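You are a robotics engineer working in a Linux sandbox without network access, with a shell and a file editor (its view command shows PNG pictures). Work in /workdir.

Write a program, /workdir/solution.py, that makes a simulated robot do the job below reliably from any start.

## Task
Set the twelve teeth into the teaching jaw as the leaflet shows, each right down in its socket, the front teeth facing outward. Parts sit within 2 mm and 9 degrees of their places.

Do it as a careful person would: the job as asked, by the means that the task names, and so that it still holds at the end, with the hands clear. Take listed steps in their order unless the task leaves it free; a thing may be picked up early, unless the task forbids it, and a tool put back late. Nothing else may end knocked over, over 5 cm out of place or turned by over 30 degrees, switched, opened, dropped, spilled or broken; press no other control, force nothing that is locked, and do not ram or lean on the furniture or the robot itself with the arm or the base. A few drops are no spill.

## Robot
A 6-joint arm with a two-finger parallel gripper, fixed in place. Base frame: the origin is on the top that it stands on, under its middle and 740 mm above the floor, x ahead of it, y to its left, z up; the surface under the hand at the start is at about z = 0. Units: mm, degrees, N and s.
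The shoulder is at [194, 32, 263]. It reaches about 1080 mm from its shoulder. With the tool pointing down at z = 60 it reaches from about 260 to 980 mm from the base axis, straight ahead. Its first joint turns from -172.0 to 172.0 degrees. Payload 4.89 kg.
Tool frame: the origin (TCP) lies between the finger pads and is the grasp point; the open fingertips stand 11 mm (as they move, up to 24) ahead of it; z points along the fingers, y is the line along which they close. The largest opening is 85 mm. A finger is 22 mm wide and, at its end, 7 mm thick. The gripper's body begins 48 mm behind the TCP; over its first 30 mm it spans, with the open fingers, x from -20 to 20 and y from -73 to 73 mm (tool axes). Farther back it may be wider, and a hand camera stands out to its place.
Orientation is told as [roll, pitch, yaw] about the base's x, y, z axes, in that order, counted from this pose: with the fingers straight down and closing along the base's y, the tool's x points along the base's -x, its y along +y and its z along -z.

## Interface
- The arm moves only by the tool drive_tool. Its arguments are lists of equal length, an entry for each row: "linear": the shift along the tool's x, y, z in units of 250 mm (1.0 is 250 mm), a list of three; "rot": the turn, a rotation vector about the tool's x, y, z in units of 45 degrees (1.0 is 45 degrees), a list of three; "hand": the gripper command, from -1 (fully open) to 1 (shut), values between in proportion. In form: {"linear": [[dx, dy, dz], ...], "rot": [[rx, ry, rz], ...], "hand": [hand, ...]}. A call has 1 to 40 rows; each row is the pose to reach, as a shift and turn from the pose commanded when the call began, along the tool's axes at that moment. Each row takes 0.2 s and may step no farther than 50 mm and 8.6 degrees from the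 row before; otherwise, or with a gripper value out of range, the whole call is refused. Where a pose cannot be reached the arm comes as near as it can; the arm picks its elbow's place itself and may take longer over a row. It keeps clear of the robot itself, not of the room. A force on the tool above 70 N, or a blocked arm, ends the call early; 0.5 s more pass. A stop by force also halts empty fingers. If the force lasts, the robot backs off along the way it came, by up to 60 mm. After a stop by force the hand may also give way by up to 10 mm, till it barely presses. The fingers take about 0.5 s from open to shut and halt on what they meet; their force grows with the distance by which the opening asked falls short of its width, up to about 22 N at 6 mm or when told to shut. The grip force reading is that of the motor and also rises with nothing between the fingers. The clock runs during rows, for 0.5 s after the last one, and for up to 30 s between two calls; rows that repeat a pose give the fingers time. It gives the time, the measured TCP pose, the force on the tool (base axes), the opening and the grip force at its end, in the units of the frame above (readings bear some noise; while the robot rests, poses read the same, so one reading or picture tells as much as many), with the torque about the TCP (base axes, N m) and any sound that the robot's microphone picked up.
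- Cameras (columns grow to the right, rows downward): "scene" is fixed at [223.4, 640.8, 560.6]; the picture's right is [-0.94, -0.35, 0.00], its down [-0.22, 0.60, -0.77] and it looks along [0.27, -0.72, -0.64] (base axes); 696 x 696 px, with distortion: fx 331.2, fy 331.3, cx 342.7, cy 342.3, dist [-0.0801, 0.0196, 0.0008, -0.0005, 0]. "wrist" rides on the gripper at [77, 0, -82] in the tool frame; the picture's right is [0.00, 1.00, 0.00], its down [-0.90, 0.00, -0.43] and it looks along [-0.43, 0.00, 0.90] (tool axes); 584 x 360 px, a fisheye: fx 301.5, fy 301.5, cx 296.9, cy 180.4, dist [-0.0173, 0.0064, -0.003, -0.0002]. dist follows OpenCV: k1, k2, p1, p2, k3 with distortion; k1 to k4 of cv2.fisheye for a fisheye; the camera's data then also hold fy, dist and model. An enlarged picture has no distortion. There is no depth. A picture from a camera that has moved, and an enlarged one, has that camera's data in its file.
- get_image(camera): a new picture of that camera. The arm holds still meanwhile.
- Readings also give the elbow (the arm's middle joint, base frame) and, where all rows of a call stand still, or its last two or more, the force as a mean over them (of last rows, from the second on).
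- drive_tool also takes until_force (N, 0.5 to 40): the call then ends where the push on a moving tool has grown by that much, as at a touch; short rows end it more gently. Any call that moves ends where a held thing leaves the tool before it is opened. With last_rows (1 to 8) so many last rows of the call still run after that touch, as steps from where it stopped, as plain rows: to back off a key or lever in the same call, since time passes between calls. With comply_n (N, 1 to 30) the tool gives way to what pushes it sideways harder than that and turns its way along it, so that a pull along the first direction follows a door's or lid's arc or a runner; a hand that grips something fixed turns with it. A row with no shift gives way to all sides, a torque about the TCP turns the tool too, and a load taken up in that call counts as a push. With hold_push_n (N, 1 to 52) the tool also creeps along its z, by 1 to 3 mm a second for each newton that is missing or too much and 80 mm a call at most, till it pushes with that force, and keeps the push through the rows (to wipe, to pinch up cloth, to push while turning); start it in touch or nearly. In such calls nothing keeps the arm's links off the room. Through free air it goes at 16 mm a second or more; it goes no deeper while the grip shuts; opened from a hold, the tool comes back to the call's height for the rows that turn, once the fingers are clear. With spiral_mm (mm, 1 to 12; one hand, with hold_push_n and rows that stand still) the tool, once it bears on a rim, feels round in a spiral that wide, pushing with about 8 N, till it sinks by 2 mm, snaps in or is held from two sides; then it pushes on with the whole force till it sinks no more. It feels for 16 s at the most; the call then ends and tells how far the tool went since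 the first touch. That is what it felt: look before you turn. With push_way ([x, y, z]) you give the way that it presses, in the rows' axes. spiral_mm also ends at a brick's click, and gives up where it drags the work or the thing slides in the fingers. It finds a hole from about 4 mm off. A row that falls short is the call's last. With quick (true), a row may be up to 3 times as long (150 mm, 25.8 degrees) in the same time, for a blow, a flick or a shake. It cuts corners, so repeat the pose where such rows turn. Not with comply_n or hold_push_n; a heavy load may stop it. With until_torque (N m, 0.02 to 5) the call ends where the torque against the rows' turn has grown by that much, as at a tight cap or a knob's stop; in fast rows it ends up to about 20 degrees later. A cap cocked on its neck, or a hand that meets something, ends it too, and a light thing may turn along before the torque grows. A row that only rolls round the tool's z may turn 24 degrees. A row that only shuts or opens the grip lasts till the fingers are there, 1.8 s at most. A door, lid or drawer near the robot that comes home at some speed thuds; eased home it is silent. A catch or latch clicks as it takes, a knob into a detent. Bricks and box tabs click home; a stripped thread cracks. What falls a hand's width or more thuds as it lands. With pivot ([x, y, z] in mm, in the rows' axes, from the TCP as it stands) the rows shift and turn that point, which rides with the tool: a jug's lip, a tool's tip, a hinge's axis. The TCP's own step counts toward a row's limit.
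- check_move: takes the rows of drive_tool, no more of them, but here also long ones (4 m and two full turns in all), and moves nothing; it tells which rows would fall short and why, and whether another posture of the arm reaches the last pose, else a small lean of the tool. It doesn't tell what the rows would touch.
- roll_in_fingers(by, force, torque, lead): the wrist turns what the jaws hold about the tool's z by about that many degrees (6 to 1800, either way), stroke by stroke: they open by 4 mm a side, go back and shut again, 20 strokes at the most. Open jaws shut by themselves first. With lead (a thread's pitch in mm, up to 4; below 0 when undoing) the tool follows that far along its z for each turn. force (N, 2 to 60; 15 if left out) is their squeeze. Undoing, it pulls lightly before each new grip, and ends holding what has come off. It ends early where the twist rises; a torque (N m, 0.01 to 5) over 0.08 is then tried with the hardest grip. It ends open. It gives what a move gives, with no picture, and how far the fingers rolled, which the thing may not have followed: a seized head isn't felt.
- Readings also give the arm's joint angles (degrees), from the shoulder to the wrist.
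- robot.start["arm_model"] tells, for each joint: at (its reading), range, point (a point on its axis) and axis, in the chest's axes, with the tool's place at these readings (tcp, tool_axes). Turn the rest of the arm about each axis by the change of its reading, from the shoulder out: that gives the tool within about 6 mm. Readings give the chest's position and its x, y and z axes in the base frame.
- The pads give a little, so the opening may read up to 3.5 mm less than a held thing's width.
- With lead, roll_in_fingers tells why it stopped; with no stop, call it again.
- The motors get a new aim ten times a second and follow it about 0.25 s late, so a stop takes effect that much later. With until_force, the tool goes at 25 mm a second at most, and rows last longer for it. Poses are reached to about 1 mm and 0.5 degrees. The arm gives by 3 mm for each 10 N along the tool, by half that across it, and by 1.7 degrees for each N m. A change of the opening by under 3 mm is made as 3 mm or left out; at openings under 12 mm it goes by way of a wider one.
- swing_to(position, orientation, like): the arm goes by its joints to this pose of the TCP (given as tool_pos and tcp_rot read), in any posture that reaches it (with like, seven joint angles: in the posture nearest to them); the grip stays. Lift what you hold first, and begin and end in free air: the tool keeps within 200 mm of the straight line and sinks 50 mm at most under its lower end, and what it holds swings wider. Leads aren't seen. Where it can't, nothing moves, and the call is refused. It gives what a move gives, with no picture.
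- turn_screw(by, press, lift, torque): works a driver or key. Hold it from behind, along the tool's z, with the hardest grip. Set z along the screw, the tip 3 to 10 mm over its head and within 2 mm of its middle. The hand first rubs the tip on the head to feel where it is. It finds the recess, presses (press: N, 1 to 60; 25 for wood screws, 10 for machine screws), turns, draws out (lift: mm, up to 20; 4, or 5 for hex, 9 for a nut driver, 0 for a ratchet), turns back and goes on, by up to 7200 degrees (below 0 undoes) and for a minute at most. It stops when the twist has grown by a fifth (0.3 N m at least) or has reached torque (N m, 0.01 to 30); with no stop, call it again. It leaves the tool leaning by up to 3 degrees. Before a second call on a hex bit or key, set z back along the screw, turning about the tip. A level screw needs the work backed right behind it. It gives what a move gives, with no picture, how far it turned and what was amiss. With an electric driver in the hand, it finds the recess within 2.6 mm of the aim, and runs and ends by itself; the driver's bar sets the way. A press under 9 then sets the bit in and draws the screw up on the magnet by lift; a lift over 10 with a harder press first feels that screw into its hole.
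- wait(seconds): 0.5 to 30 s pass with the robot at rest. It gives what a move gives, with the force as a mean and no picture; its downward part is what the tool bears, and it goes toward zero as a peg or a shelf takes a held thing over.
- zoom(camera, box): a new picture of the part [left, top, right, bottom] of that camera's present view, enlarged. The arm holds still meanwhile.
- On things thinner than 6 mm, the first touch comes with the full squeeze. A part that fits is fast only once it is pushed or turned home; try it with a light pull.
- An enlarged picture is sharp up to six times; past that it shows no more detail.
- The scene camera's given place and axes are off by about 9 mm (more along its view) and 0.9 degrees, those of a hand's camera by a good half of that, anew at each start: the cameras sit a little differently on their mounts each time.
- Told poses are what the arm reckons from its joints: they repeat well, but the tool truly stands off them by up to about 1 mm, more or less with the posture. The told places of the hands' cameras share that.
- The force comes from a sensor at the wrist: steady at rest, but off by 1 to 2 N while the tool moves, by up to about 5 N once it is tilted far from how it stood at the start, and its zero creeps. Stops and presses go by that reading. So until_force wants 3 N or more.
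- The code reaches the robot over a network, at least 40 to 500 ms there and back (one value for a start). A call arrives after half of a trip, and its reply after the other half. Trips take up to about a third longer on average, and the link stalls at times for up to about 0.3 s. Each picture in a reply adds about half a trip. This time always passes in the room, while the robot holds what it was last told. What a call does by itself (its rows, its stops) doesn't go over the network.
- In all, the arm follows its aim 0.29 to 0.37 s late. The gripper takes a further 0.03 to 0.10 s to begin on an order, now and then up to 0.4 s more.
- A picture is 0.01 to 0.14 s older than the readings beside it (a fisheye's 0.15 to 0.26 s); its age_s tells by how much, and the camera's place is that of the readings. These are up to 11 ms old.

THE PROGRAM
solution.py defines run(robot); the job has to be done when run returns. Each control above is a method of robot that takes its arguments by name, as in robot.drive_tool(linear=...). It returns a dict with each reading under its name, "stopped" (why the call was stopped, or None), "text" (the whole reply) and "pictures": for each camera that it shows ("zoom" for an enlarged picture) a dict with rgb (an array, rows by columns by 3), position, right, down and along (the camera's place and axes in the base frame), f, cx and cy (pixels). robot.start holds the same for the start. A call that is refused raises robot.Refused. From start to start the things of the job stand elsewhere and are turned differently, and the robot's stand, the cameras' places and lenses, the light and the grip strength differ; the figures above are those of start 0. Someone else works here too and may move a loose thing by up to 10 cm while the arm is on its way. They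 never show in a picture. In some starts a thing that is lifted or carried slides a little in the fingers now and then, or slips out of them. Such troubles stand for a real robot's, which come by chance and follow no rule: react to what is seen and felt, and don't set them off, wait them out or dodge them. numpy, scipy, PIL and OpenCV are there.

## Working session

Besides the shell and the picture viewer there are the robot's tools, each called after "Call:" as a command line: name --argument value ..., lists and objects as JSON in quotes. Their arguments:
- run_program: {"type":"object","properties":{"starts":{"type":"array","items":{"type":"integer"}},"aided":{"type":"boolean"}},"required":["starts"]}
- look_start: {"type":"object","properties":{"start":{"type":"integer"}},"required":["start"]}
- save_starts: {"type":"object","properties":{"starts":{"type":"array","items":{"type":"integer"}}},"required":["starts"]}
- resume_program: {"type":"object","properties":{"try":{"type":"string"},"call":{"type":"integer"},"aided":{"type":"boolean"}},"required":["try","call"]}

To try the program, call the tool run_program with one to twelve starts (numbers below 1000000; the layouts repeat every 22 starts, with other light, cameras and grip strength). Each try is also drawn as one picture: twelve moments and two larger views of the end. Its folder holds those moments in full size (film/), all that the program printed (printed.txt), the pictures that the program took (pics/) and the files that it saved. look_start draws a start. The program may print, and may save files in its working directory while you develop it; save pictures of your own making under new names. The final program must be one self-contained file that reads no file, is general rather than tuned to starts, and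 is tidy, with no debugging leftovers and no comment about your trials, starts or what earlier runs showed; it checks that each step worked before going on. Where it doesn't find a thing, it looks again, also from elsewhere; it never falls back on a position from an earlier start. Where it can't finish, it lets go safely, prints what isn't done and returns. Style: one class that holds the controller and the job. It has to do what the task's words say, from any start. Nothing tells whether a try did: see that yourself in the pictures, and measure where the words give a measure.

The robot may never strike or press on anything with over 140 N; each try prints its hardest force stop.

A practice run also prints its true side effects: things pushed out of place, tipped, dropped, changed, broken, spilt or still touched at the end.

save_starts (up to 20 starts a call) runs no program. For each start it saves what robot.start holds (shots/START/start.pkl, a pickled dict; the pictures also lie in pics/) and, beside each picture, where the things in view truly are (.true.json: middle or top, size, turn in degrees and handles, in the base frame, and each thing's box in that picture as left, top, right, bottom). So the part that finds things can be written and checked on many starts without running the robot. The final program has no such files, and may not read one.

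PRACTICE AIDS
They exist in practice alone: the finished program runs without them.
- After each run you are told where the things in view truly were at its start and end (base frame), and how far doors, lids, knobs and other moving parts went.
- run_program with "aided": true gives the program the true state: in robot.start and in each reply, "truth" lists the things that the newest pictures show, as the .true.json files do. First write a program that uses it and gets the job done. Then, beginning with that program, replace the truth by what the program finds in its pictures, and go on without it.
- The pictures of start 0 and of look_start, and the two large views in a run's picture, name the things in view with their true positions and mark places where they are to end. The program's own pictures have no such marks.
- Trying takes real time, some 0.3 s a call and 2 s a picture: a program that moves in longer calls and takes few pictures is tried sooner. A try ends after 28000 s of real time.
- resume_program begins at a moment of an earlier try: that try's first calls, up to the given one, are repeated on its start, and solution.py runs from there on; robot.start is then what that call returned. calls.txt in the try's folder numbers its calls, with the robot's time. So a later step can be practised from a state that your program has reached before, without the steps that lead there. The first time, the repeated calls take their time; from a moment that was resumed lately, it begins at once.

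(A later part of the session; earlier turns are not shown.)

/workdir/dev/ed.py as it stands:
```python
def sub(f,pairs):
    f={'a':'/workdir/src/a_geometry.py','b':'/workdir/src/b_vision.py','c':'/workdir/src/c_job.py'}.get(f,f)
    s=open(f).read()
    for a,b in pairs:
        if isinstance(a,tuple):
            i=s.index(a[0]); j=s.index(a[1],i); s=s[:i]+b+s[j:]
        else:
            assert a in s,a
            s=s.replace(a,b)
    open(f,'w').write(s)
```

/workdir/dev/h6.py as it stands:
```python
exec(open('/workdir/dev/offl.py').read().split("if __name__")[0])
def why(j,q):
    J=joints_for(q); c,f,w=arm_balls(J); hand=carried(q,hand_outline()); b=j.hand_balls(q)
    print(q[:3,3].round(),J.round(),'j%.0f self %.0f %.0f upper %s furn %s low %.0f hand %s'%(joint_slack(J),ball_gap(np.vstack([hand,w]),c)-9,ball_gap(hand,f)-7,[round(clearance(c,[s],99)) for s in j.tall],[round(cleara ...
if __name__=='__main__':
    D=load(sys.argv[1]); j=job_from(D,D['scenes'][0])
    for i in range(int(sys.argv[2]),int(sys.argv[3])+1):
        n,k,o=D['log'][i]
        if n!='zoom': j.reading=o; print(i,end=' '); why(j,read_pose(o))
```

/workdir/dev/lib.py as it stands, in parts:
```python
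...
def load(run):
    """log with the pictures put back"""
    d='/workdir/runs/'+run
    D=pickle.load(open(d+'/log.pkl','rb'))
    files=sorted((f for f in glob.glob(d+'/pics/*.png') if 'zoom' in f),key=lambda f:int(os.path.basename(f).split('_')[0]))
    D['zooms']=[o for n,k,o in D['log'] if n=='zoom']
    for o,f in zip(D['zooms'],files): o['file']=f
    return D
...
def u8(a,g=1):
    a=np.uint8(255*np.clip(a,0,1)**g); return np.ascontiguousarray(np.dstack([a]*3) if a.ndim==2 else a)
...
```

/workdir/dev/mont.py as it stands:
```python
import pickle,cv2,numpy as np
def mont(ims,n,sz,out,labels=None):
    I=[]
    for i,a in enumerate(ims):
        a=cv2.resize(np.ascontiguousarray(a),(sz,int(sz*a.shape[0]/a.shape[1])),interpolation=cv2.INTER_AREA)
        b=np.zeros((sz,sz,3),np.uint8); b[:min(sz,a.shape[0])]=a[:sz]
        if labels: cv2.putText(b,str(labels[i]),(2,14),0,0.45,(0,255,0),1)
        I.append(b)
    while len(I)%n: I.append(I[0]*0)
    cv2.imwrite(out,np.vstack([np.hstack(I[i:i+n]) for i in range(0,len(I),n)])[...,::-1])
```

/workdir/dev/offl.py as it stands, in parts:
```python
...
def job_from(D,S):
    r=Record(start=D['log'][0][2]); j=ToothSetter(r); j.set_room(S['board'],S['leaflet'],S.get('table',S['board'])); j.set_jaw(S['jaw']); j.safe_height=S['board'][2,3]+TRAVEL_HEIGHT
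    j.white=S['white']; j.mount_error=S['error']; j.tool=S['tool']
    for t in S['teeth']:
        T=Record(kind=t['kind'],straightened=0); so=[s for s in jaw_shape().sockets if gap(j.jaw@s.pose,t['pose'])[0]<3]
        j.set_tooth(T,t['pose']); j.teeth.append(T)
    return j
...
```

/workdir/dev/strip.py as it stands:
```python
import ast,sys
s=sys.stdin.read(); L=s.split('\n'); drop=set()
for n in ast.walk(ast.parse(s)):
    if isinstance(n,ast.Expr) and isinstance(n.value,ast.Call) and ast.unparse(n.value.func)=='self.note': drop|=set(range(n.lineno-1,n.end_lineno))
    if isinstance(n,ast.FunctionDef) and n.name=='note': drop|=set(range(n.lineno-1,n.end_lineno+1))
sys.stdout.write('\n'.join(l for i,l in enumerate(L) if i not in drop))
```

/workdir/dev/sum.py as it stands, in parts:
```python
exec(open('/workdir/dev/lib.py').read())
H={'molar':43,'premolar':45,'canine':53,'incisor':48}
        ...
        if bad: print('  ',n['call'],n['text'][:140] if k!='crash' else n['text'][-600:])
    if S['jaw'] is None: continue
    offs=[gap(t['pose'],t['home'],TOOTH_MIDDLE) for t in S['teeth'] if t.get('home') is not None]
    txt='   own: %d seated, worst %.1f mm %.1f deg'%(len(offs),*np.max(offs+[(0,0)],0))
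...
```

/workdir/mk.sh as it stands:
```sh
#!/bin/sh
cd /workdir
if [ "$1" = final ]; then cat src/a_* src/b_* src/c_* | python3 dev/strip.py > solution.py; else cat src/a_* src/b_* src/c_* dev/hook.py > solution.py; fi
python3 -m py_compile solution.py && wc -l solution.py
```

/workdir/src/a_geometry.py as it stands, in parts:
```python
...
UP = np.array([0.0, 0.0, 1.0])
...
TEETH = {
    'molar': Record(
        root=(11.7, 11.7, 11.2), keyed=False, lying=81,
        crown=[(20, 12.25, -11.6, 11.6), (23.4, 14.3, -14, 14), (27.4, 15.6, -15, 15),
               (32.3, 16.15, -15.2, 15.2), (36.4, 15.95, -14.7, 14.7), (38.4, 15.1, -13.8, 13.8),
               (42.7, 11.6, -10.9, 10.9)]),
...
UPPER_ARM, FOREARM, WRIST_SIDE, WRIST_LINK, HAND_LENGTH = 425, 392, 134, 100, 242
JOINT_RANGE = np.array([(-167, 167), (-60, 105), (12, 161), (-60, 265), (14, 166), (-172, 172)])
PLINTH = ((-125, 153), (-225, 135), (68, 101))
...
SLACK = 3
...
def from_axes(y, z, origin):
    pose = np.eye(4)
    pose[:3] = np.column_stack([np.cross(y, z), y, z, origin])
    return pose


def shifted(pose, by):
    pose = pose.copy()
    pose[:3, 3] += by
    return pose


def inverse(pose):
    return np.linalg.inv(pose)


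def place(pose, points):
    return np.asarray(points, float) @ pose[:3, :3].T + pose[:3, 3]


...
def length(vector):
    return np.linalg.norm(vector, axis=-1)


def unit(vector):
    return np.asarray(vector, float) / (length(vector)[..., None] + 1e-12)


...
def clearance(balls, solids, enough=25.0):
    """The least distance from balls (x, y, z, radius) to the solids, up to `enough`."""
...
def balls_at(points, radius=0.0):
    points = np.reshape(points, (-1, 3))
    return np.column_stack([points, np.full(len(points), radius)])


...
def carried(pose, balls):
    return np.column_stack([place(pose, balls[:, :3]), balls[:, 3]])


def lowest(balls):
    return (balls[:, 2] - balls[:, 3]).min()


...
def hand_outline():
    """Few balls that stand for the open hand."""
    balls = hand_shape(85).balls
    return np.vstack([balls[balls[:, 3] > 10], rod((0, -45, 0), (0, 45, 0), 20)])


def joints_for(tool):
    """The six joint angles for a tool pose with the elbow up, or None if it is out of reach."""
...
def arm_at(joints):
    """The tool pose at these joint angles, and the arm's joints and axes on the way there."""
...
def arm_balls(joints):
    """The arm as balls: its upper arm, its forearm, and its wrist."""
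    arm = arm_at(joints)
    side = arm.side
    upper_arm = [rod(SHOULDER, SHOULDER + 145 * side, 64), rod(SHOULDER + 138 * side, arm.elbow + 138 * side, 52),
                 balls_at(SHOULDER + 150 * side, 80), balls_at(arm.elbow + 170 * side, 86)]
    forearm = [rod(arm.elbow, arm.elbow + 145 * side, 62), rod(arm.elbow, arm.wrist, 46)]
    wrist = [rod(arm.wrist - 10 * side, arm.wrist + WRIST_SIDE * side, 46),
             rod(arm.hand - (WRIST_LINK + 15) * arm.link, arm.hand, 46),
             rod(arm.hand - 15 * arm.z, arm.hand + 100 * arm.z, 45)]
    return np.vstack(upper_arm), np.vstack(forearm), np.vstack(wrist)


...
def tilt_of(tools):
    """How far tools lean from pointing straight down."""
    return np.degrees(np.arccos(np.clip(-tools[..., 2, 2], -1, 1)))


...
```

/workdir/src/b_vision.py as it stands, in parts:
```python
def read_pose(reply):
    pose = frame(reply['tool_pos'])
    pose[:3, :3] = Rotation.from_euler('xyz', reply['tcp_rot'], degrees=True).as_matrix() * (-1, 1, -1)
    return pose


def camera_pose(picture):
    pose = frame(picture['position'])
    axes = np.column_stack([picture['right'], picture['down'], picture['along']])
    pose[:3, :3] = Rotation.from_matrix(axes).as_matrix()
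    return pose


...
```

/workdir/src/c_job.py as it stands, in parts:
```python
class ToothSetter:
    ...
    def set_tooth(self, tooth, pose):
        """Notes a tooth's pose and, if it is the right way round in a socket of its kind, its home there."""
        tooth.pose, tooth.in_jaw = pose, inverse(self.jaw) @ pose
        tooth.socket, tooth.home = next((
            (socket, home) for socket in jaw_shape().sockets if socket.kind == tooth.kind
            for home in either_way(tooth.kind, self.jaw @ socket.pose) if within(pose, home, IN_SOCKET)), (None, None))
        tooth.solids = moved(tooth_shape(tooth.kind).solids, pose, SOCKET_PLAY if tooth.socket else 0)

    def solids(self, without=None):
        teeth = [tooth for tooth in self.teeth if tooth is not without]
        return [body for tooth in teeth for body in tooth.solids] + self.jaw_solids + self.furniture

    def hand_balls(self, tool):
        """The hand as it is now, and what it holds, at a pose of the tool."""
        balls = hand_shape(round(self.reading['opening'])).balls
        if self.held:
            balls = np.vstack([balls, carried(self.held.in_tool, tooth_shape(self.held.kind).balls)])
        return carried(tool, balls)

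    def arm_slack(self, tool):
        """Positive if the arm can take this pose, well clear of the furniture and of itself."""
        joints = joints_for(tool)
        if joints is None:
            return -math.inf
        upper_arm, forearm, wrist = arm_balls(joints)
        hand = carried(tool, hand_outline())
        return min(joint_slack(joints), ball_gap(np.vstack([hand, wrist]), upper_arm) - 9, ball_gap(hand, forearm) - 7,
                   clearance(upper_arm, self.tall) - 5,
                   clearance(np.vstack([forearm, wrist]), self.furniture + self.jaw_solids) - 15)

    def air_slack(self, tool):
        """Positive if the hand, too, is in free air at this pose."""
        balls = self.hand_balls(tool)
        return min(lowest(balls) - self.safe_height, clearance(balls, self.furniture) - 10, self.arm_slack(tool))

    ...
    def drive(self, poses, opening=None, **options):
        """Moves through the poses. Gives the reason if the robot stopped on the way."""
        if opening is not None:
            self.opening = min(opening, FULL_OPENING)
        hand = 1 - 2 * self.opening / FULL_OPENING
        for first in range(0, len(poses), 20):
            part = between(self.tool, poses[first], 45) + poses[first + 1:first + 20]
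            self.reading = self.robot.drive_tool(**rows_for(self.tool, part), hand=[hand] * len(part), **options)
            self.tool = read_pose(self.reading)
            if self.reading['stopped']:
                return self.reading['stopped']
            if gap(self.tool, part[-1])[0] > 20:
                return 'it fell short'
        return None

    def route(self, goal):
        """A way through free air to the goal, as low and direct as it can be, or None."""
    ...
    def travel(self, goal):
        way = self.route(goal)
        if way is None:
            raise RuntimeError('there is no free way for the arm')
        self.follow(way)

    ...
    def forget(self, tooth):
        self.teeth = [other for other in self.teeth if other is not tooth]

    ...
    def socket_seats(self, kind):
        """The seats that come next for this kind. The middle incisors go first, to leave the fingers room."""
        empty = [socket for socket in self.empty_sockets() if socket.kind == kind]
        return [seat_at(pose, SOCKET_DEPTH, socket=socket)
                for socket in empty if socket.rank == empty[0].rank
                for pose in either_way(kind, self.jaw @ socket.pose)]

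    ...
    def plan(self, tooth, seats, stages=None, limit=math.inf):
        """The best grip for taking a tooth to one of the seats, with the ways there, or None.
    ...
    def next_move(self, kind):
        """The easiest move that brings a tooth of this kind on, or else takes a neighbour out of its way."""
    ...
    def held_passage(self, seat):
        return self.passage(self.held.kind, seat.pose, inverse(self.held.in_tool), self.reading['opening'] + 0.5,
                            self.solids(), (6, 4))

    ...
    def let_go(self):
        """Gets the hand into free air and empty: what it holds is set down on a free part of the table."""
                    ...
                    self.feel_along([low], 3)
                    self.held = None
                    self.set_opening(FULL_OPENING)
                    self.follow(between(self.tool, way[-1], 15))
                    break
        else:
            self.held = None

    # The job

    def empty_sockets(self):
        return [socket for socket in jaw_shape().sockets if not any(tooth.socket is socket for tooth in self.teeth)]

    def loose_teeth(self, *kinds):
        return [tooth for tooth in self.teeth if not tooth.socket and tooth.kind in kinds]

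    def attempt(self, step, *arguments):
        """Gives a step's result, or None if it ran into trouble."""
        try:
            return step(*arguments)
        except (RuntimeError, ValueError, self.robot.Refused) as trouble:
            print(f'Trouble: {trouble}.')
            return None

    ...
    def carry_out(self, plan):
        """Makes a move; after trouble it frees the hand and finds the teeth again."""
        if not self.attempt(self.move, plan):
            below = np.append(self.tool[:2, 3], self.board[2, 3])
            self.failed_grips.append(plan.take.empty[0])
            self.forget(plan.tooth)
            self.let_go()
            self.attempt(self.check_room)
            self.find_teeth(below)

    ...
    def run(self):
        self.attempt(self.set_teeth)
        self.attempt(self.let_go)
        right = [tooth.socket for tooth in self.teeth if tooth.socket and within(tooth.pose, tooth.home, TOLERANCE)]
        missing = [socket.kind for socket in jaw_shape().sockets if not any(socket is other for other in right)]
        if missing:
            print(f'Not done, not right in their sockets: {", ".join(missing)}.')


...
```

View /workdir/m1.png

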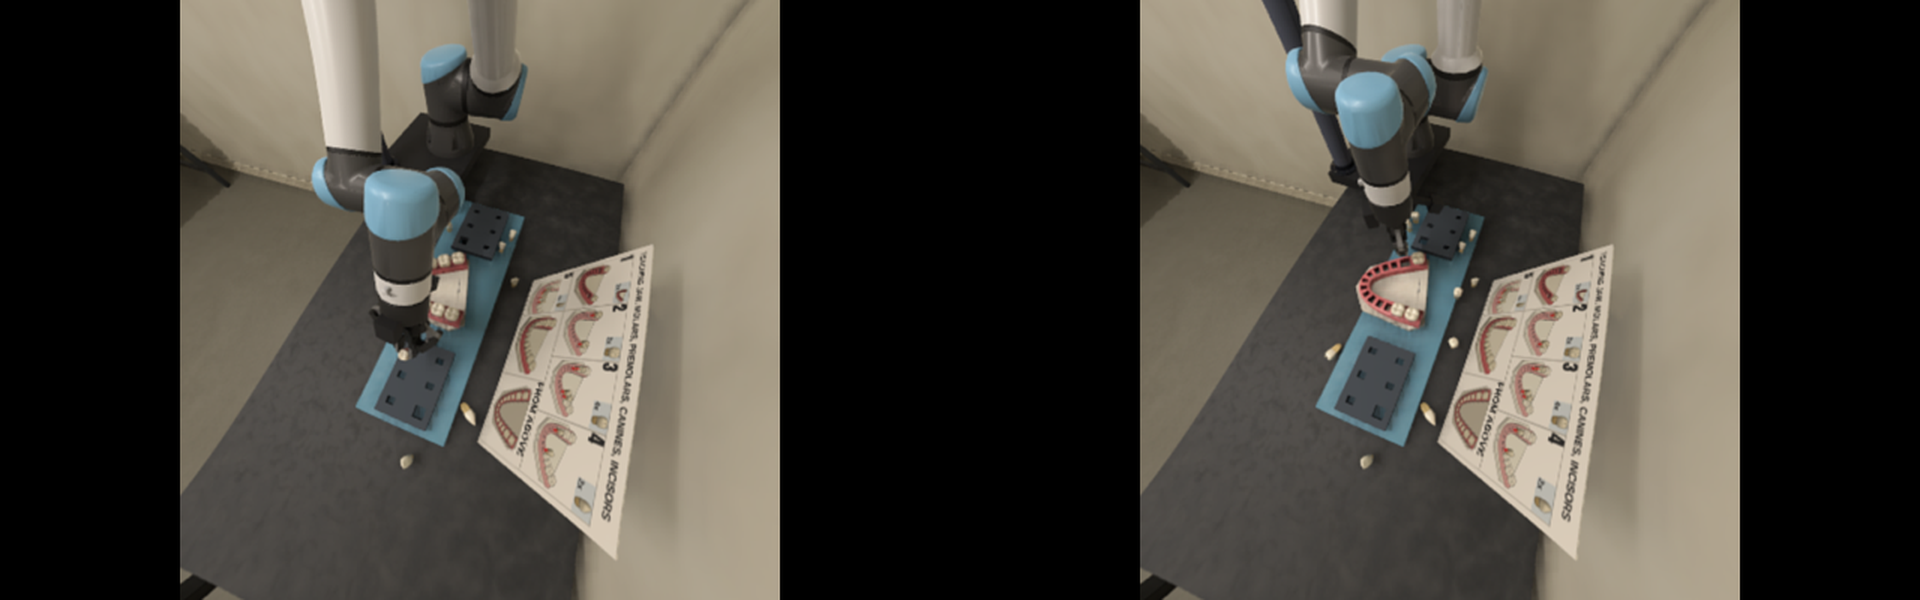

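```bash
cd /workdir && python3 - <<'E'
exec(open('/workdir/dev/h6.py').read().split("\nif __name")[0])
def near(j,q):
    A=arm_at(joints_for(q)); F=from_axes(A.side,unit(A.wrist-A.elbow),A.wrist); c,f,w=arm_balls(joints_for(q))
    P=np.vstack([s.corners for t in j.teeth for s in t.solids]+[s.corners for s in j.jaw_solids]); L=place(inverse(F),P)
    df=(length(P[:,None]-f[:,:3])-f[:,3]).min(1); dw=(length(P[:,None]-w[:,:3])-w[:,3]).min(1)
    return round(df.min()),L[df.argmin()].round(),P[df.argmin()].round(),round(dw.min()),L[dw.argmin()].round(),P[dw.argmin()].round()
for d in sorted(glob.glob('/workdir/runs/0[23]*')):
    try: D=pickle.load(open(d+'/log.pkl','rb')); assert 'wrist' in D['log'][0][2]['pictures']
    except Exception: continue
    pc=[n['call'] for n in D['notes'] if n['w'][0]=='plan']; js={}
    for i,(n,k,o) in enumerate(D['log']):
        k=sum(c<i for c in pc)-1
        if n!='drive_tool' or k<0 or 'scenes' not in D: continue
        q=read_pose(o); J=joints_for(q)
        if J is None or arm_at(J).wrist[2]>175: continue
        if k not in js: js[k]=job_from(D,D['scenes'][k])
        r=near(js[k],q)
        if min(r[0],r[3])<45 or arm_at(J).wrist[2]<135: print(d[-12:],i,'LEANT' if 'leant' in o['text'] else '',round(arm_at(J).wrist[2]),*r)
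E
```

```text
/024_start28 500  149 62 [ 3. 60. 90.] [ 113. -319.   59.] 31 [-170.  178.   76.] [ 228. -494.   73.]
/024_start28 501  151 63 [ 5. 59. 92.] [ 113. -319.   59.] 32 [-168.  177.   79.] [ 228. -494.   73.]
/024_start28 502  151 63 [ 5. 59. 92.] [ 113. -319.   59.] 32 [-168.  177.   79.] [ 228. -494.   73.]
/025_start44 287  129 128 [-131.  -78.   84.] [436. -12.  18.] 95 [-135.  -71.   86.] [438.  -4.  15.]
/025_start44 288  129 130 [-133.  -81.   81.] [434. -17.  19.] 95 [-140.  -69.   84.] [438.  -4.  15.]
/025_start44 289  129 130 [-133.  -81.   81.] [434. -17.  19.] 95 [-140.  -69.   84.] [438.  -4.  15.]
/025_start51 296  106 100 [ -83. -109.   49.] [ 453. -129.   50.] 93 [ -83. -109.   49.] [ 453. -129.   50.]
/025_start51 297  106 100 [ -84. -109.   48.] [ 453. -129.   50.] 93 [ -84. -109.   48.] [ 453. -129.   50.]
/025_start51 298  107 100 [ -83. -109.   50.] [ 453. -129.   50.] 93 [ -83. -109.   50.] [ 453. -129.   50.]
/025_start58 150  154 39 [70. 18. 44.] [ 560. -411.   73.] 36 [68. 28. 47.] [ 570. -405.   73.]
/025_start58 151  154 39 [70. 18. 44.] [ 560. -411.   73.] 36 [68. 28. 47.] [ 570. -405.   73.]
/025_start58 152  155 40 [71. 18. 45.] [ 560. -411.   73.] 37 [68. 29. 48.] [ 570. -405.   73.]
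/027_start62 289  132 256 [ 79. 262. 128.] [115. 266.  47.] 104 [-152.  347.   61.] [347. 368.  14.]
/027_start62 290  133 258 [ 80. 262. 130.] [115. 266.  47.] 106 [-150.  349.   63.] [347. 368.  14.]
/027_start62 291  133 257 [ 78. 262. 130.] [115. 266.  47.] 106 [-152.  349.   62.] [347. 368.  14.]
/027_start63 301  142 16 [ 46. -16.  39.] [ 371. -508.   83.] 14 [ 46. -16.  39.] [ 371. -508.   83.]
/027_start63 302  142 16 [ 46. -16.  39.] [ 371. -508.   83.] 14 [ 46. -16.  39.] [ 371. -508.   83.]
/027_start63 303 LEANT 142 16 [ 46. -15.  39.] [ 371. -508.   83.] 14 [ 45. -15.  39.] [ 371. -508.   83.]
/027_start63 310  168 60 [23. 32. 98.] [ 262. -558.   73.] 34 [ 32. 149.  80.] [ 369. -508.   83.]
/027_start63 311  168 60 [23. 32. 98.] [ 262. -558.   73.] 34 [ 32. 149.  80.] [ 369. -508.   83.]
028_start114 169  150 47 [ 52. -32.  71.] [539.  37.  65.] 44 [ 51. -32.  71.] [539.  37.  65.]
028_start114 530  102 148 [ -31. -175.   78.] [553. -57.  30.] 97 [-160.  -36.  112.] [649. 110.  17.]
028_start114 531  101 146 [ -33. -172.   77.] [553. -57.  30.] 96 [-161.  -33.  111.] [649. 110.  17.]
028_start114 532  101 146 [ -33. -172.   77.] [553. -57.  30.] 96 [-161.  -33.  111.] [649. 110.  17.]
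028_start119 318  136 29 [64. 24. 30.] [ 604. -220.   73.] 23 [60. 33. 33.] [ 612. -215.   73.]
028_start119 319  137 31 [65. 25. 31.] [ 604. -220.   73.] 25 [61. 34. 34.] [ 612. -215.   73.]
028_start119 320  137 31 [65. 26. 31.] [ 604. -220.   73.] 25 [61. 34. 34.] [ 612. -215.   73.]
033_start200 437  128 127 [-32. 115. 126.] [518.  46.   8.] 79 [-27. 116. 127.] [513.  48.   6.]
033_start200 438  128 127 [-32. 115. 126.] [518.  46.   8.] 79 [-27. 116. 127.] [513.  48.   6.]
033_start201 312  165 50 [-14.   6.  95.] [ 167. -418.   75.] 42 [ 15. 100.  91.] [ 251. -367.   73.]
033_start201 314 LEANT 148 35 [-15.  24.  76.] [ 184. -403.   75.] 29 [ 9. 95. 74.] [ 248. -363.   73.]
033_start201 318  160 45 [-6. 23. 88.] [ 184. -403.   75.] 39 [13. 97. 86.] [ 251. -367.   73.]
033_start201 320 LEANT 147 36 [-16.  25.  76.] [ 184. -403.   75.] 28 [ 6. 97. 74.] [ 249. -364.   73.]
033_start202 490  101 147 [ -30. -175.   77.] [553. -58.  30.] 96 [-159.  -36.  111.] [649. 109.  17.]
033_start202 491  103 149 [ -29. -176.   78.] [553. -58.  30.] 98 [-158.  -37.  113.] [649. 109.  17.]
033_start202 492  103 149 [ -29. -176.   78.] [553. -58.  30.] 98 [-158.  -37.  113.] [649. 109.  17.]
033_start204 379  151 64 [ 5. 60. 92.] [ 113. -318.   59.] 31 [-167.  178.   80.] [ 227. -493.   72.]
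033_start204 380  151 63 [ 6. 59. 91.] [ 113. -318.   59.] 31 [-167.  176.   79.] [ 227. -493.   72.]
033_start204 381  151 63 [ 6. 59. 91.] [ 113. -318.   59.] 31 [-167.  176.   79.] [ 227. -493.   72.]
033_start204 497  98 185 [100. 207.   9.] [  43. -491.   50.] 65 [ 86. 212.  37.] [  36. -514.   30.]
033_start204 498  98 184 [100. 207.   9.] [  43. -491.   50.] 64 [ 86. 211.  37.] [  36. -514.   30.]
033_start204 499  99 184 [100. 207.  10.] [  43. -491.   50.] 65 [ 86. 211.  38.] [  36. -514.   30.]
```

```bash
cd /workdir; python3 - <<'E'
exec(open('dev/ed.py').read())
sub('a',[("(12, 161)","(12, 156)"),
('''    """The arm as balls: its upper arm, its forearm, and its wrist."""''','''    """The arm as balls: its upper arm, its forearm, its wrist, and the forearm's end beyond the wrist."""'''),
("    return np.vstack(upper_arm), np.vstack(forearm), np.vstack(wrist)\n","""    end = balls_at(arm.wrist + 36 * unit(arm.wrist - arm.elbow), 50)
    return np.vstack(upper_arm), np.vstack(forearm), np.vstack(wrist), end
""")])
sub('c',[("""        upper_arm, forearm, wrist = arm_balls(joints)
        hand = carried(tool, hand_outline())
""","""        upper_arm, forearm, wrist, end = arm_balls(joints)
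        hand, lower_arm = carried(tool, hand_outline()), np.vstack([forearm, wrist, end])
        things = self.solids() if lowest(lower_arm) < self.safe_height + 20 else self.furniture
"""),
("""                   clearance(upper_arm, self.tall) - 5,
                   clearance(np.vstack([forearm, wrist]), self.furniture + self.jaw_solids) - 15)
""","""                   clearance(upper_arm, self.tall) - 5, clearance(lower_arm, things) - 15)
"""),
("well clear of the furniture and of itself","well clear of all things and of itself"),
("""            if self.reading['stopped']:
                return""","""            if 'blocked' in str(self.reading['stopped']):
                raise RuntimeError('the arm was blocked')
            if self.reading['stopped']:
                return""")])
sub('/workdir/dev/h6.py',[("c,f,w=arm_balls(J)","c,f,w,e=arm_balls(J)"),("np.vstack([f,w])","np.vstack([f,w,e])")])
sub('/workdir/dev/sum.py',[("    if S['jaw'] is None: continue\n","""    import re
    for i,(n,k,o) in enumerate(D['log']):
        m=re.findall('.*leant.*|out of reach.*|.*blocked.*',o.get('text',''))
        if m: print('   !',i,m[0][-75:])
    if S['jaw'] is None: continue
""")])
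exec(open('/workdir/dev/lib.py').read())
F=sorted(glob.glob('/workdir/runs/032_start200/pics/*zoom*.png'),key=lambda f:int(os.path.basename(f).split('_')[0]))
mont([u8(np.float32(cv2.imread(f)[...,::-1])/255,.75) for f in F[56:88]],8,220,'m1.png',[os.path.basename(f)[:3] for f in F[56:88]])
E
```

```text
(no output)
```

View /workdir/m1.png

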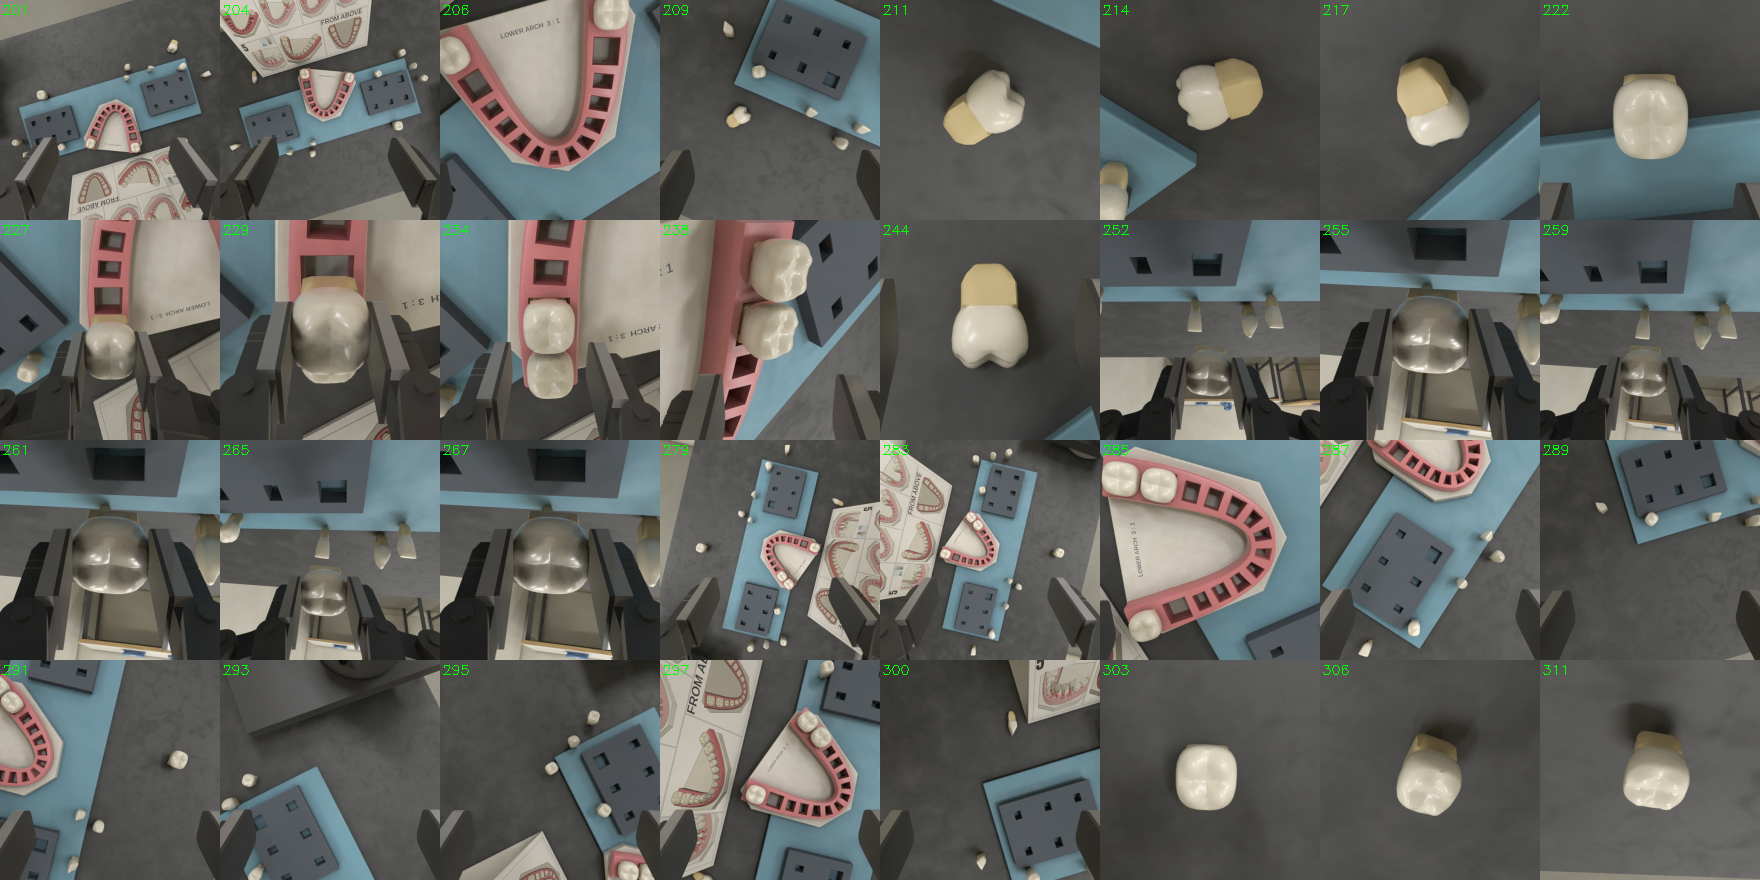

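```bash
cd /workdir && python3 - <<'E'
exec(open('/workdir/dev/h6.py').read().split("\nif __name")[0])
D=load('033_start200'); j=job_from(D,D['scenes'][1]); j.reading=dict(opening=32)
p=json.load(open(glob.glob('/workdir/runs/032_start200/pics/255*.json')[0])); q=camera_pose(p)@inverse(j.mount)
for dz in (0,-12,-28):
    Q=shifted(q,dz*UP); why(j,Q); c,f,w,e=arm_balls(joints_for(Q)); print(tilt_of(Q),e,lowest(w),clearance(e,j.solids(),99),clearance(w,j.solids(),99),clearance(j.hand_balls(Q),j.solids(),99))
E
sed -n 252,270p runs/032_start200/calls.txt | tr '\n' ';'
(python3 dev/offl.py 033_start201 033_start202 033_start204 028_start119 033_start210 025_start52 028_start125 028_start131 > /tmp/o1 &  python3 dev/offl.py 027_start62 027_start63 027_start45 027_start54 028_start130 025_start58 025_start51 025_start44 $(ls runs | grep start17$ | tail -1) > /tmp/o2; wait; cat /tmp/o1 /tmp/o2 | cut -c1-52)
```

```text
[ 729. -163.   86.] [ -36.   45.   84.  113.   59. -132.] j40 self 239 126 upper [99, 99, 99, 99] furn [99, 99, 99, 99, 99, 99, 99, 99, 99, 99] low -32 hand [99, 99, 99, 30, 99, 46, 58, 99, 99, 99]
34.57359439397994 [[ 572.41 -367.83  291.46   50.  ]] 158.058694268046 99.0 99.0 30.402856464056214
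[ 729. -163.   74.] [ -36.   46.   85.  114.   59. -132.] j40 self 239 126 upper [99, 99, 99, 99] furn [99, 99, 99, 99, 99, 99, 99, 99, 99, 99] low -44 hand [99, 99, 99, 18, 99, 34, 46, 99, 99, 99]
34.57359439397994 [[ 572.01 -367.54  278.86   50.  ]] 146.05869426804605 99.0 99.0 18.402856464056292
[ 729. -163.   58.] [ -36.   47.   85.  115.   59. -132.] j40 self 239 126 upper [99, 99, 99, 99] furn [99, 99, 99, 99, 99, 99, 99, 99, 99, 99] low -60 hand [99, 99, 99, 2, 99, 18, 30, 99, 99, 99]
34.57359439397994 [[ 571.46 -367.15  262.11   50.  ]] 130.05869426804605 99.0 98.23226104499139 2.4028564640563985
252 686.5 s zoom;253 690.5 s drive_tool;254 690.7 s zoom;255 696.0 s drive_tool;256 697.9 s drive_tool;257 698.2 s zoom;258 703.4 s drive_tool;259 708.0 s drive_tool;260 708.3 s zoom;261 713.7 s drive_tool;262 718.6 s drive_tool;263 723.6 s drive_tool;264 724.7 s drive_tool;265 725.0 s zoom;266 731.4 s drive_tool;267 736.4 s drive_tool;268 741.3 s drive_tool;269 743.1 s drive_tool;270 744.8 s drive_tool;== 033_start201
molar 0 cost 168 w 42.7 open 55.7 tilts 57 60 y [-0.
molar 16 cost 71 w 32.3 open 45.3 tilts 61 20 y [-1.
premolar 16 cost 141 w 23.2 open 31.2 tilts 41 40 y 
canine 0 cost 124 w 21.1 open 34.1 tilts 12 8 y [0. 
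canine 11 cost 74 w 21.1 open 34.1 tilts 62 20 y [0.
incisor 11 cost 51 w 17.1 open 30.1 tilts 10 10 y [0
== 033_start202
molar 11 cost 78 w 32.3 open 45.3 tilts 21 60 y [ 1.
premolar socket cost 59 w 24.5 open 37.5 tilts 20 20
canine socket cost 55 w 21.1 open 34.1 tilts 20 20 y
incisor 11 cost 96 w 17.1 open 30.1 tilts 55 30 y [ 
== 033_start204
molar 0 cost 74 w 30.4 open 43.4 tilts 1 1 y [0. 1. 
molar socket cost 58 w 30.4 open 43.4 tilts 38 40 y 
premolar NO PLAN 1.1s [(array([-346.,   33.,    9.])
canine 11 cost 61 w 21.1 open 34.1 tilts 48 10 y [-0
incisor 0 cost 178 w 46.8 open 59.8 tilts 5 6 y [ 0.
incisor 11 cost 92 w 17.1 open 30.1 tilts 54 30 y [-
== 028_start119
molar 16 cost 60 w 32.3 open 45.3 tilts 20 20 y [-1.
canine 11 cost 110 w 21.8 open 34.8 tilts 43 50 y [0
== 033_start210
premolar 0 cost 148 w 20.4 open 33.4 tilts 39 39 y [
premolar 16 cost 74 w 20.4 open 33.4 tilts 61 20 y [
canine 0 cost 275 w 20.8 open 25.8 tilts 14 41 y [-0
canine 16 cost 80 w 19.8 open 32.8 tilts 62 20 y [-1
incisor socket cost 49 w 17.1 open 30.1 tilts 10 10 
== 025_start52
molar socket cost 45 w 30.4 open 43.4 tilts 29 30 y 
premolar 11 cost 100 w 23.2 open 31.2 tilts 20 60 y 
incisor 11 cost 86 w 17.6 open 30.6 tilts 30 30 y [-
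incisor 11 cost 61 w 17.1 open 30.1 tilts 20 20 y [-
== 028_start125
molar 16 cost 55 w 32.3 open 45.3 tilts 10 10 y [-1.
canine socket cost 52 w 21.1 open 34.1 tilts 20 20 y
== 028_start131
molar 0 cost 80 w 30.4 open 43.4 tilts 10 9 y [-0.  
molar 0 cost 120 w 30.4 open 43.4 tilts 9 11 y [-0. 
== 027_start62
molar 0 cost 72 w 30.4 open 43.4 tilts 19 60 y [ 0. 
premolar 0 cost 92 w 23.2 open 36.2 tilts 9 9 y [0. 
premolar socket cost 51 w 23.2 open 36.2 tilts 61 20
canine 0 cost 111 w 21.1 open 34.1 tilts 4 2 y [ 0. 
canine 11 cost 74 w 21.1 open 34.1 tilts 62 20 y [ 0
incisor 11 cost 63 w 17.1 open 30.1 tilts 30 30 y [0
== 027_start63
premolar socket cost 46 w 23.2 open 36.2 tilts 30 30
canine 16 cost 78 w 19.8 open 32.8 tilts 30 30 y [-1
incisor 0 cost 94 w 17.1 open 30.1 tilts 35 50 y [-0
== 027_start45
molar 0 cost 111 w 30.4 open 43.4 tilts 31 19 y [ 0.
premolar socket cost 57 w 23.2 open 36.2 tilts 40 40
canine 11 cost 93 w 19.8 open 32.8 tilts 20 20 y [-1
== 027_start54
molar 0 cost 125 w 32.3 open 45.3 tilts 9 9 y [-1.  
molar 16 cost 71 w 32.3 open 45.3 tilts 61 20 y [-1.
premolar socket cost 53 w 23.2 open 36.2 tilts 60 20
canine 0 cost 99 w 21.1 open 26.1 tilts 23 60 y [-0.
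incisor 11 cost 58 w 17.1 open 30.1 tilts 20 20 y [-
== 028_start130
molar 16 cost 80 w 32.3 open 45.3 tilts 51 30 y [-1.
premolar socket cost 43 w 24.5 open 37.5 tilts 10 10
canine 0 cost 90 w 19.8 open 32.8 tilts 23 60 y [ 1.
== 025_start58
molar 0 cost 170 w 32.3 open 45.3 tilts 39 59 y [-1.
molar 16 cost 71 w 32.3 open 45.3 tilts 61 20 y [ 1.
canine socket cost 48 w 21.1 open 34.1 tilts 20 20 y
== 025_start51
molar 0 cost 115 w 32.3 open 45.3 tilts 3 1 y [ 1. -
molar 16 cost 71 w 32.3 open 45.3 tilts 61 20 y [ 1.
premolar 0 cost 146 w 44.3 open 57.3 tilts 8 9 y [ 0
premolar 16 cost 74 w 20.4 open 33.4 tilts 61 20 y [
== 025_start44
premolar socket cost 65 w 23.2 open 36.2 tilts 50 30
canine 11 cost 87 w 21.1 open 34.1 tilts 61 20 y [0.
== 018_start17
premolar socket cost 29 w 23.2 open 36.2 tilts 10 10
premolar 0 cost 92 w 23.2 open 36.2 tilts 9 9 y [ 0.
premolar socket cost 51 w 23.2 open 36.2 tilts 61 20
canine 16 cost 51 w 19.8 open 32.8 tilts 10 10 y [-1
premolar 0 cost 154 w 20.4 open 28.4 tilts 37 39 y [
premolar 16 cost 74 w 20.4 open 33.4 tilts 61 20 y [
canine 11 cost 56 w 21.1 open 34.1 tilts 30 30 y [ 0
incisor socket cost 74 w 16.6 open 29.6 tilts 45 40 
incisor 11 cost 51 w 17.1 open 30.1 tilts 10 10 y [ 
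```

```bash
cd /workdir && python3 - <<'E'
exec(open('dev/ed.py').read())
sub('c',[("""            below = np.append(self.tool[:2, 3], self.board[2, 3])
            self.failed_grips.append(plan.take.empty[0])
            self.forget(plan.tooth)
            self.let_go()
""","""            self.failed_grips.append(plan.take.empty[0])
            self.forget(plan.tooth)
            self.let_go()
            below = np.append(self.tool[:2, 3], self.board[2, 3])
"""),
("""    # The job
""",'''    def withdraw(self):
        """Empties the hand and lifts it well clear of the work."""
        self.let_go()
        for height in (300, 250, 200):
            goal = shifted(self.tool, (height - self.tool[2, 3]) * UP)
            if height > self.tool[2, 3] and self.air_slack(goal) > SLACK:
                self.travel(goal)
                return

    # The job
'''),
("        self.attempt(self.let_go)\n","        self.attempt(self.withdraw)\n")])
E
cat > dev/routes.py <<'E'
exec(open('/workdir/dev/h6.py').read().split("\nif __name")[0])
for run in sys.argv[1:]:
    D=load(run); j=job_from(D,D['scenes'][0]); j.reading=dict(opening=30); home=j.tool; print('==',run)
    for kind in TEETH:
        for _ in range(14):
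            if not j.socket_seats(kind): break
            p=j.next_move(kind)
            if p is None: print('no plan',kind); break
            j.tool=home; j.held=None; t=time.time()
            if not j.route(p.take.empty[-1]): print('no way to',kind,p.cost); why(j,p.take.empty[-1])
            j.tool=p.take.loaded[-1]; j.forget(p.tooth); j.held=Record(kind=p.tooth.kind,in_tool=inverse(p.take.empty[0])@p.tooth.pose); j.reading=dict(opening=p.width-.5)
            top=j.held_passage(p.seat).loaded[-1]
            if not j.route(top): print('no way with',kind,p.cost); why(j,j.tool); why(j,top)
            j.held=None; j.teeth.append(p.tooth); j.set_tooth(p.tooth,shifted(p.seat.pose,-p.seat.short*UP))
E
(python3 dev/routes.py 033_start201 033_start202 033_start204 028_start119 033_start210 025_start52 028_start125 028_start131 > /tmp/o1 &  python3 dev/routes.py 027_start62 027_start63 027_start45 027_start54 028_start130 025_start58 025_start51 027_start47 018_start17 > /tmp/o2; wait; cat /tmp/o1 /tmp/o2)
```

```text
== 033_start201
== 033_start202
== 033_start204
no plan premolar
== 028_start119
== 033_start210
== 025_start52
== 028_start125
== 028_start131
== 027_start62
== 027_start63
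== 027_start45
== 027_start54
== 028_start130
== 025_start58
== 025_start51
== 027_start47
== 018_start17
```

```bash
cd /workdir && ./mk.sh
```

```text
1845 solution.py
```

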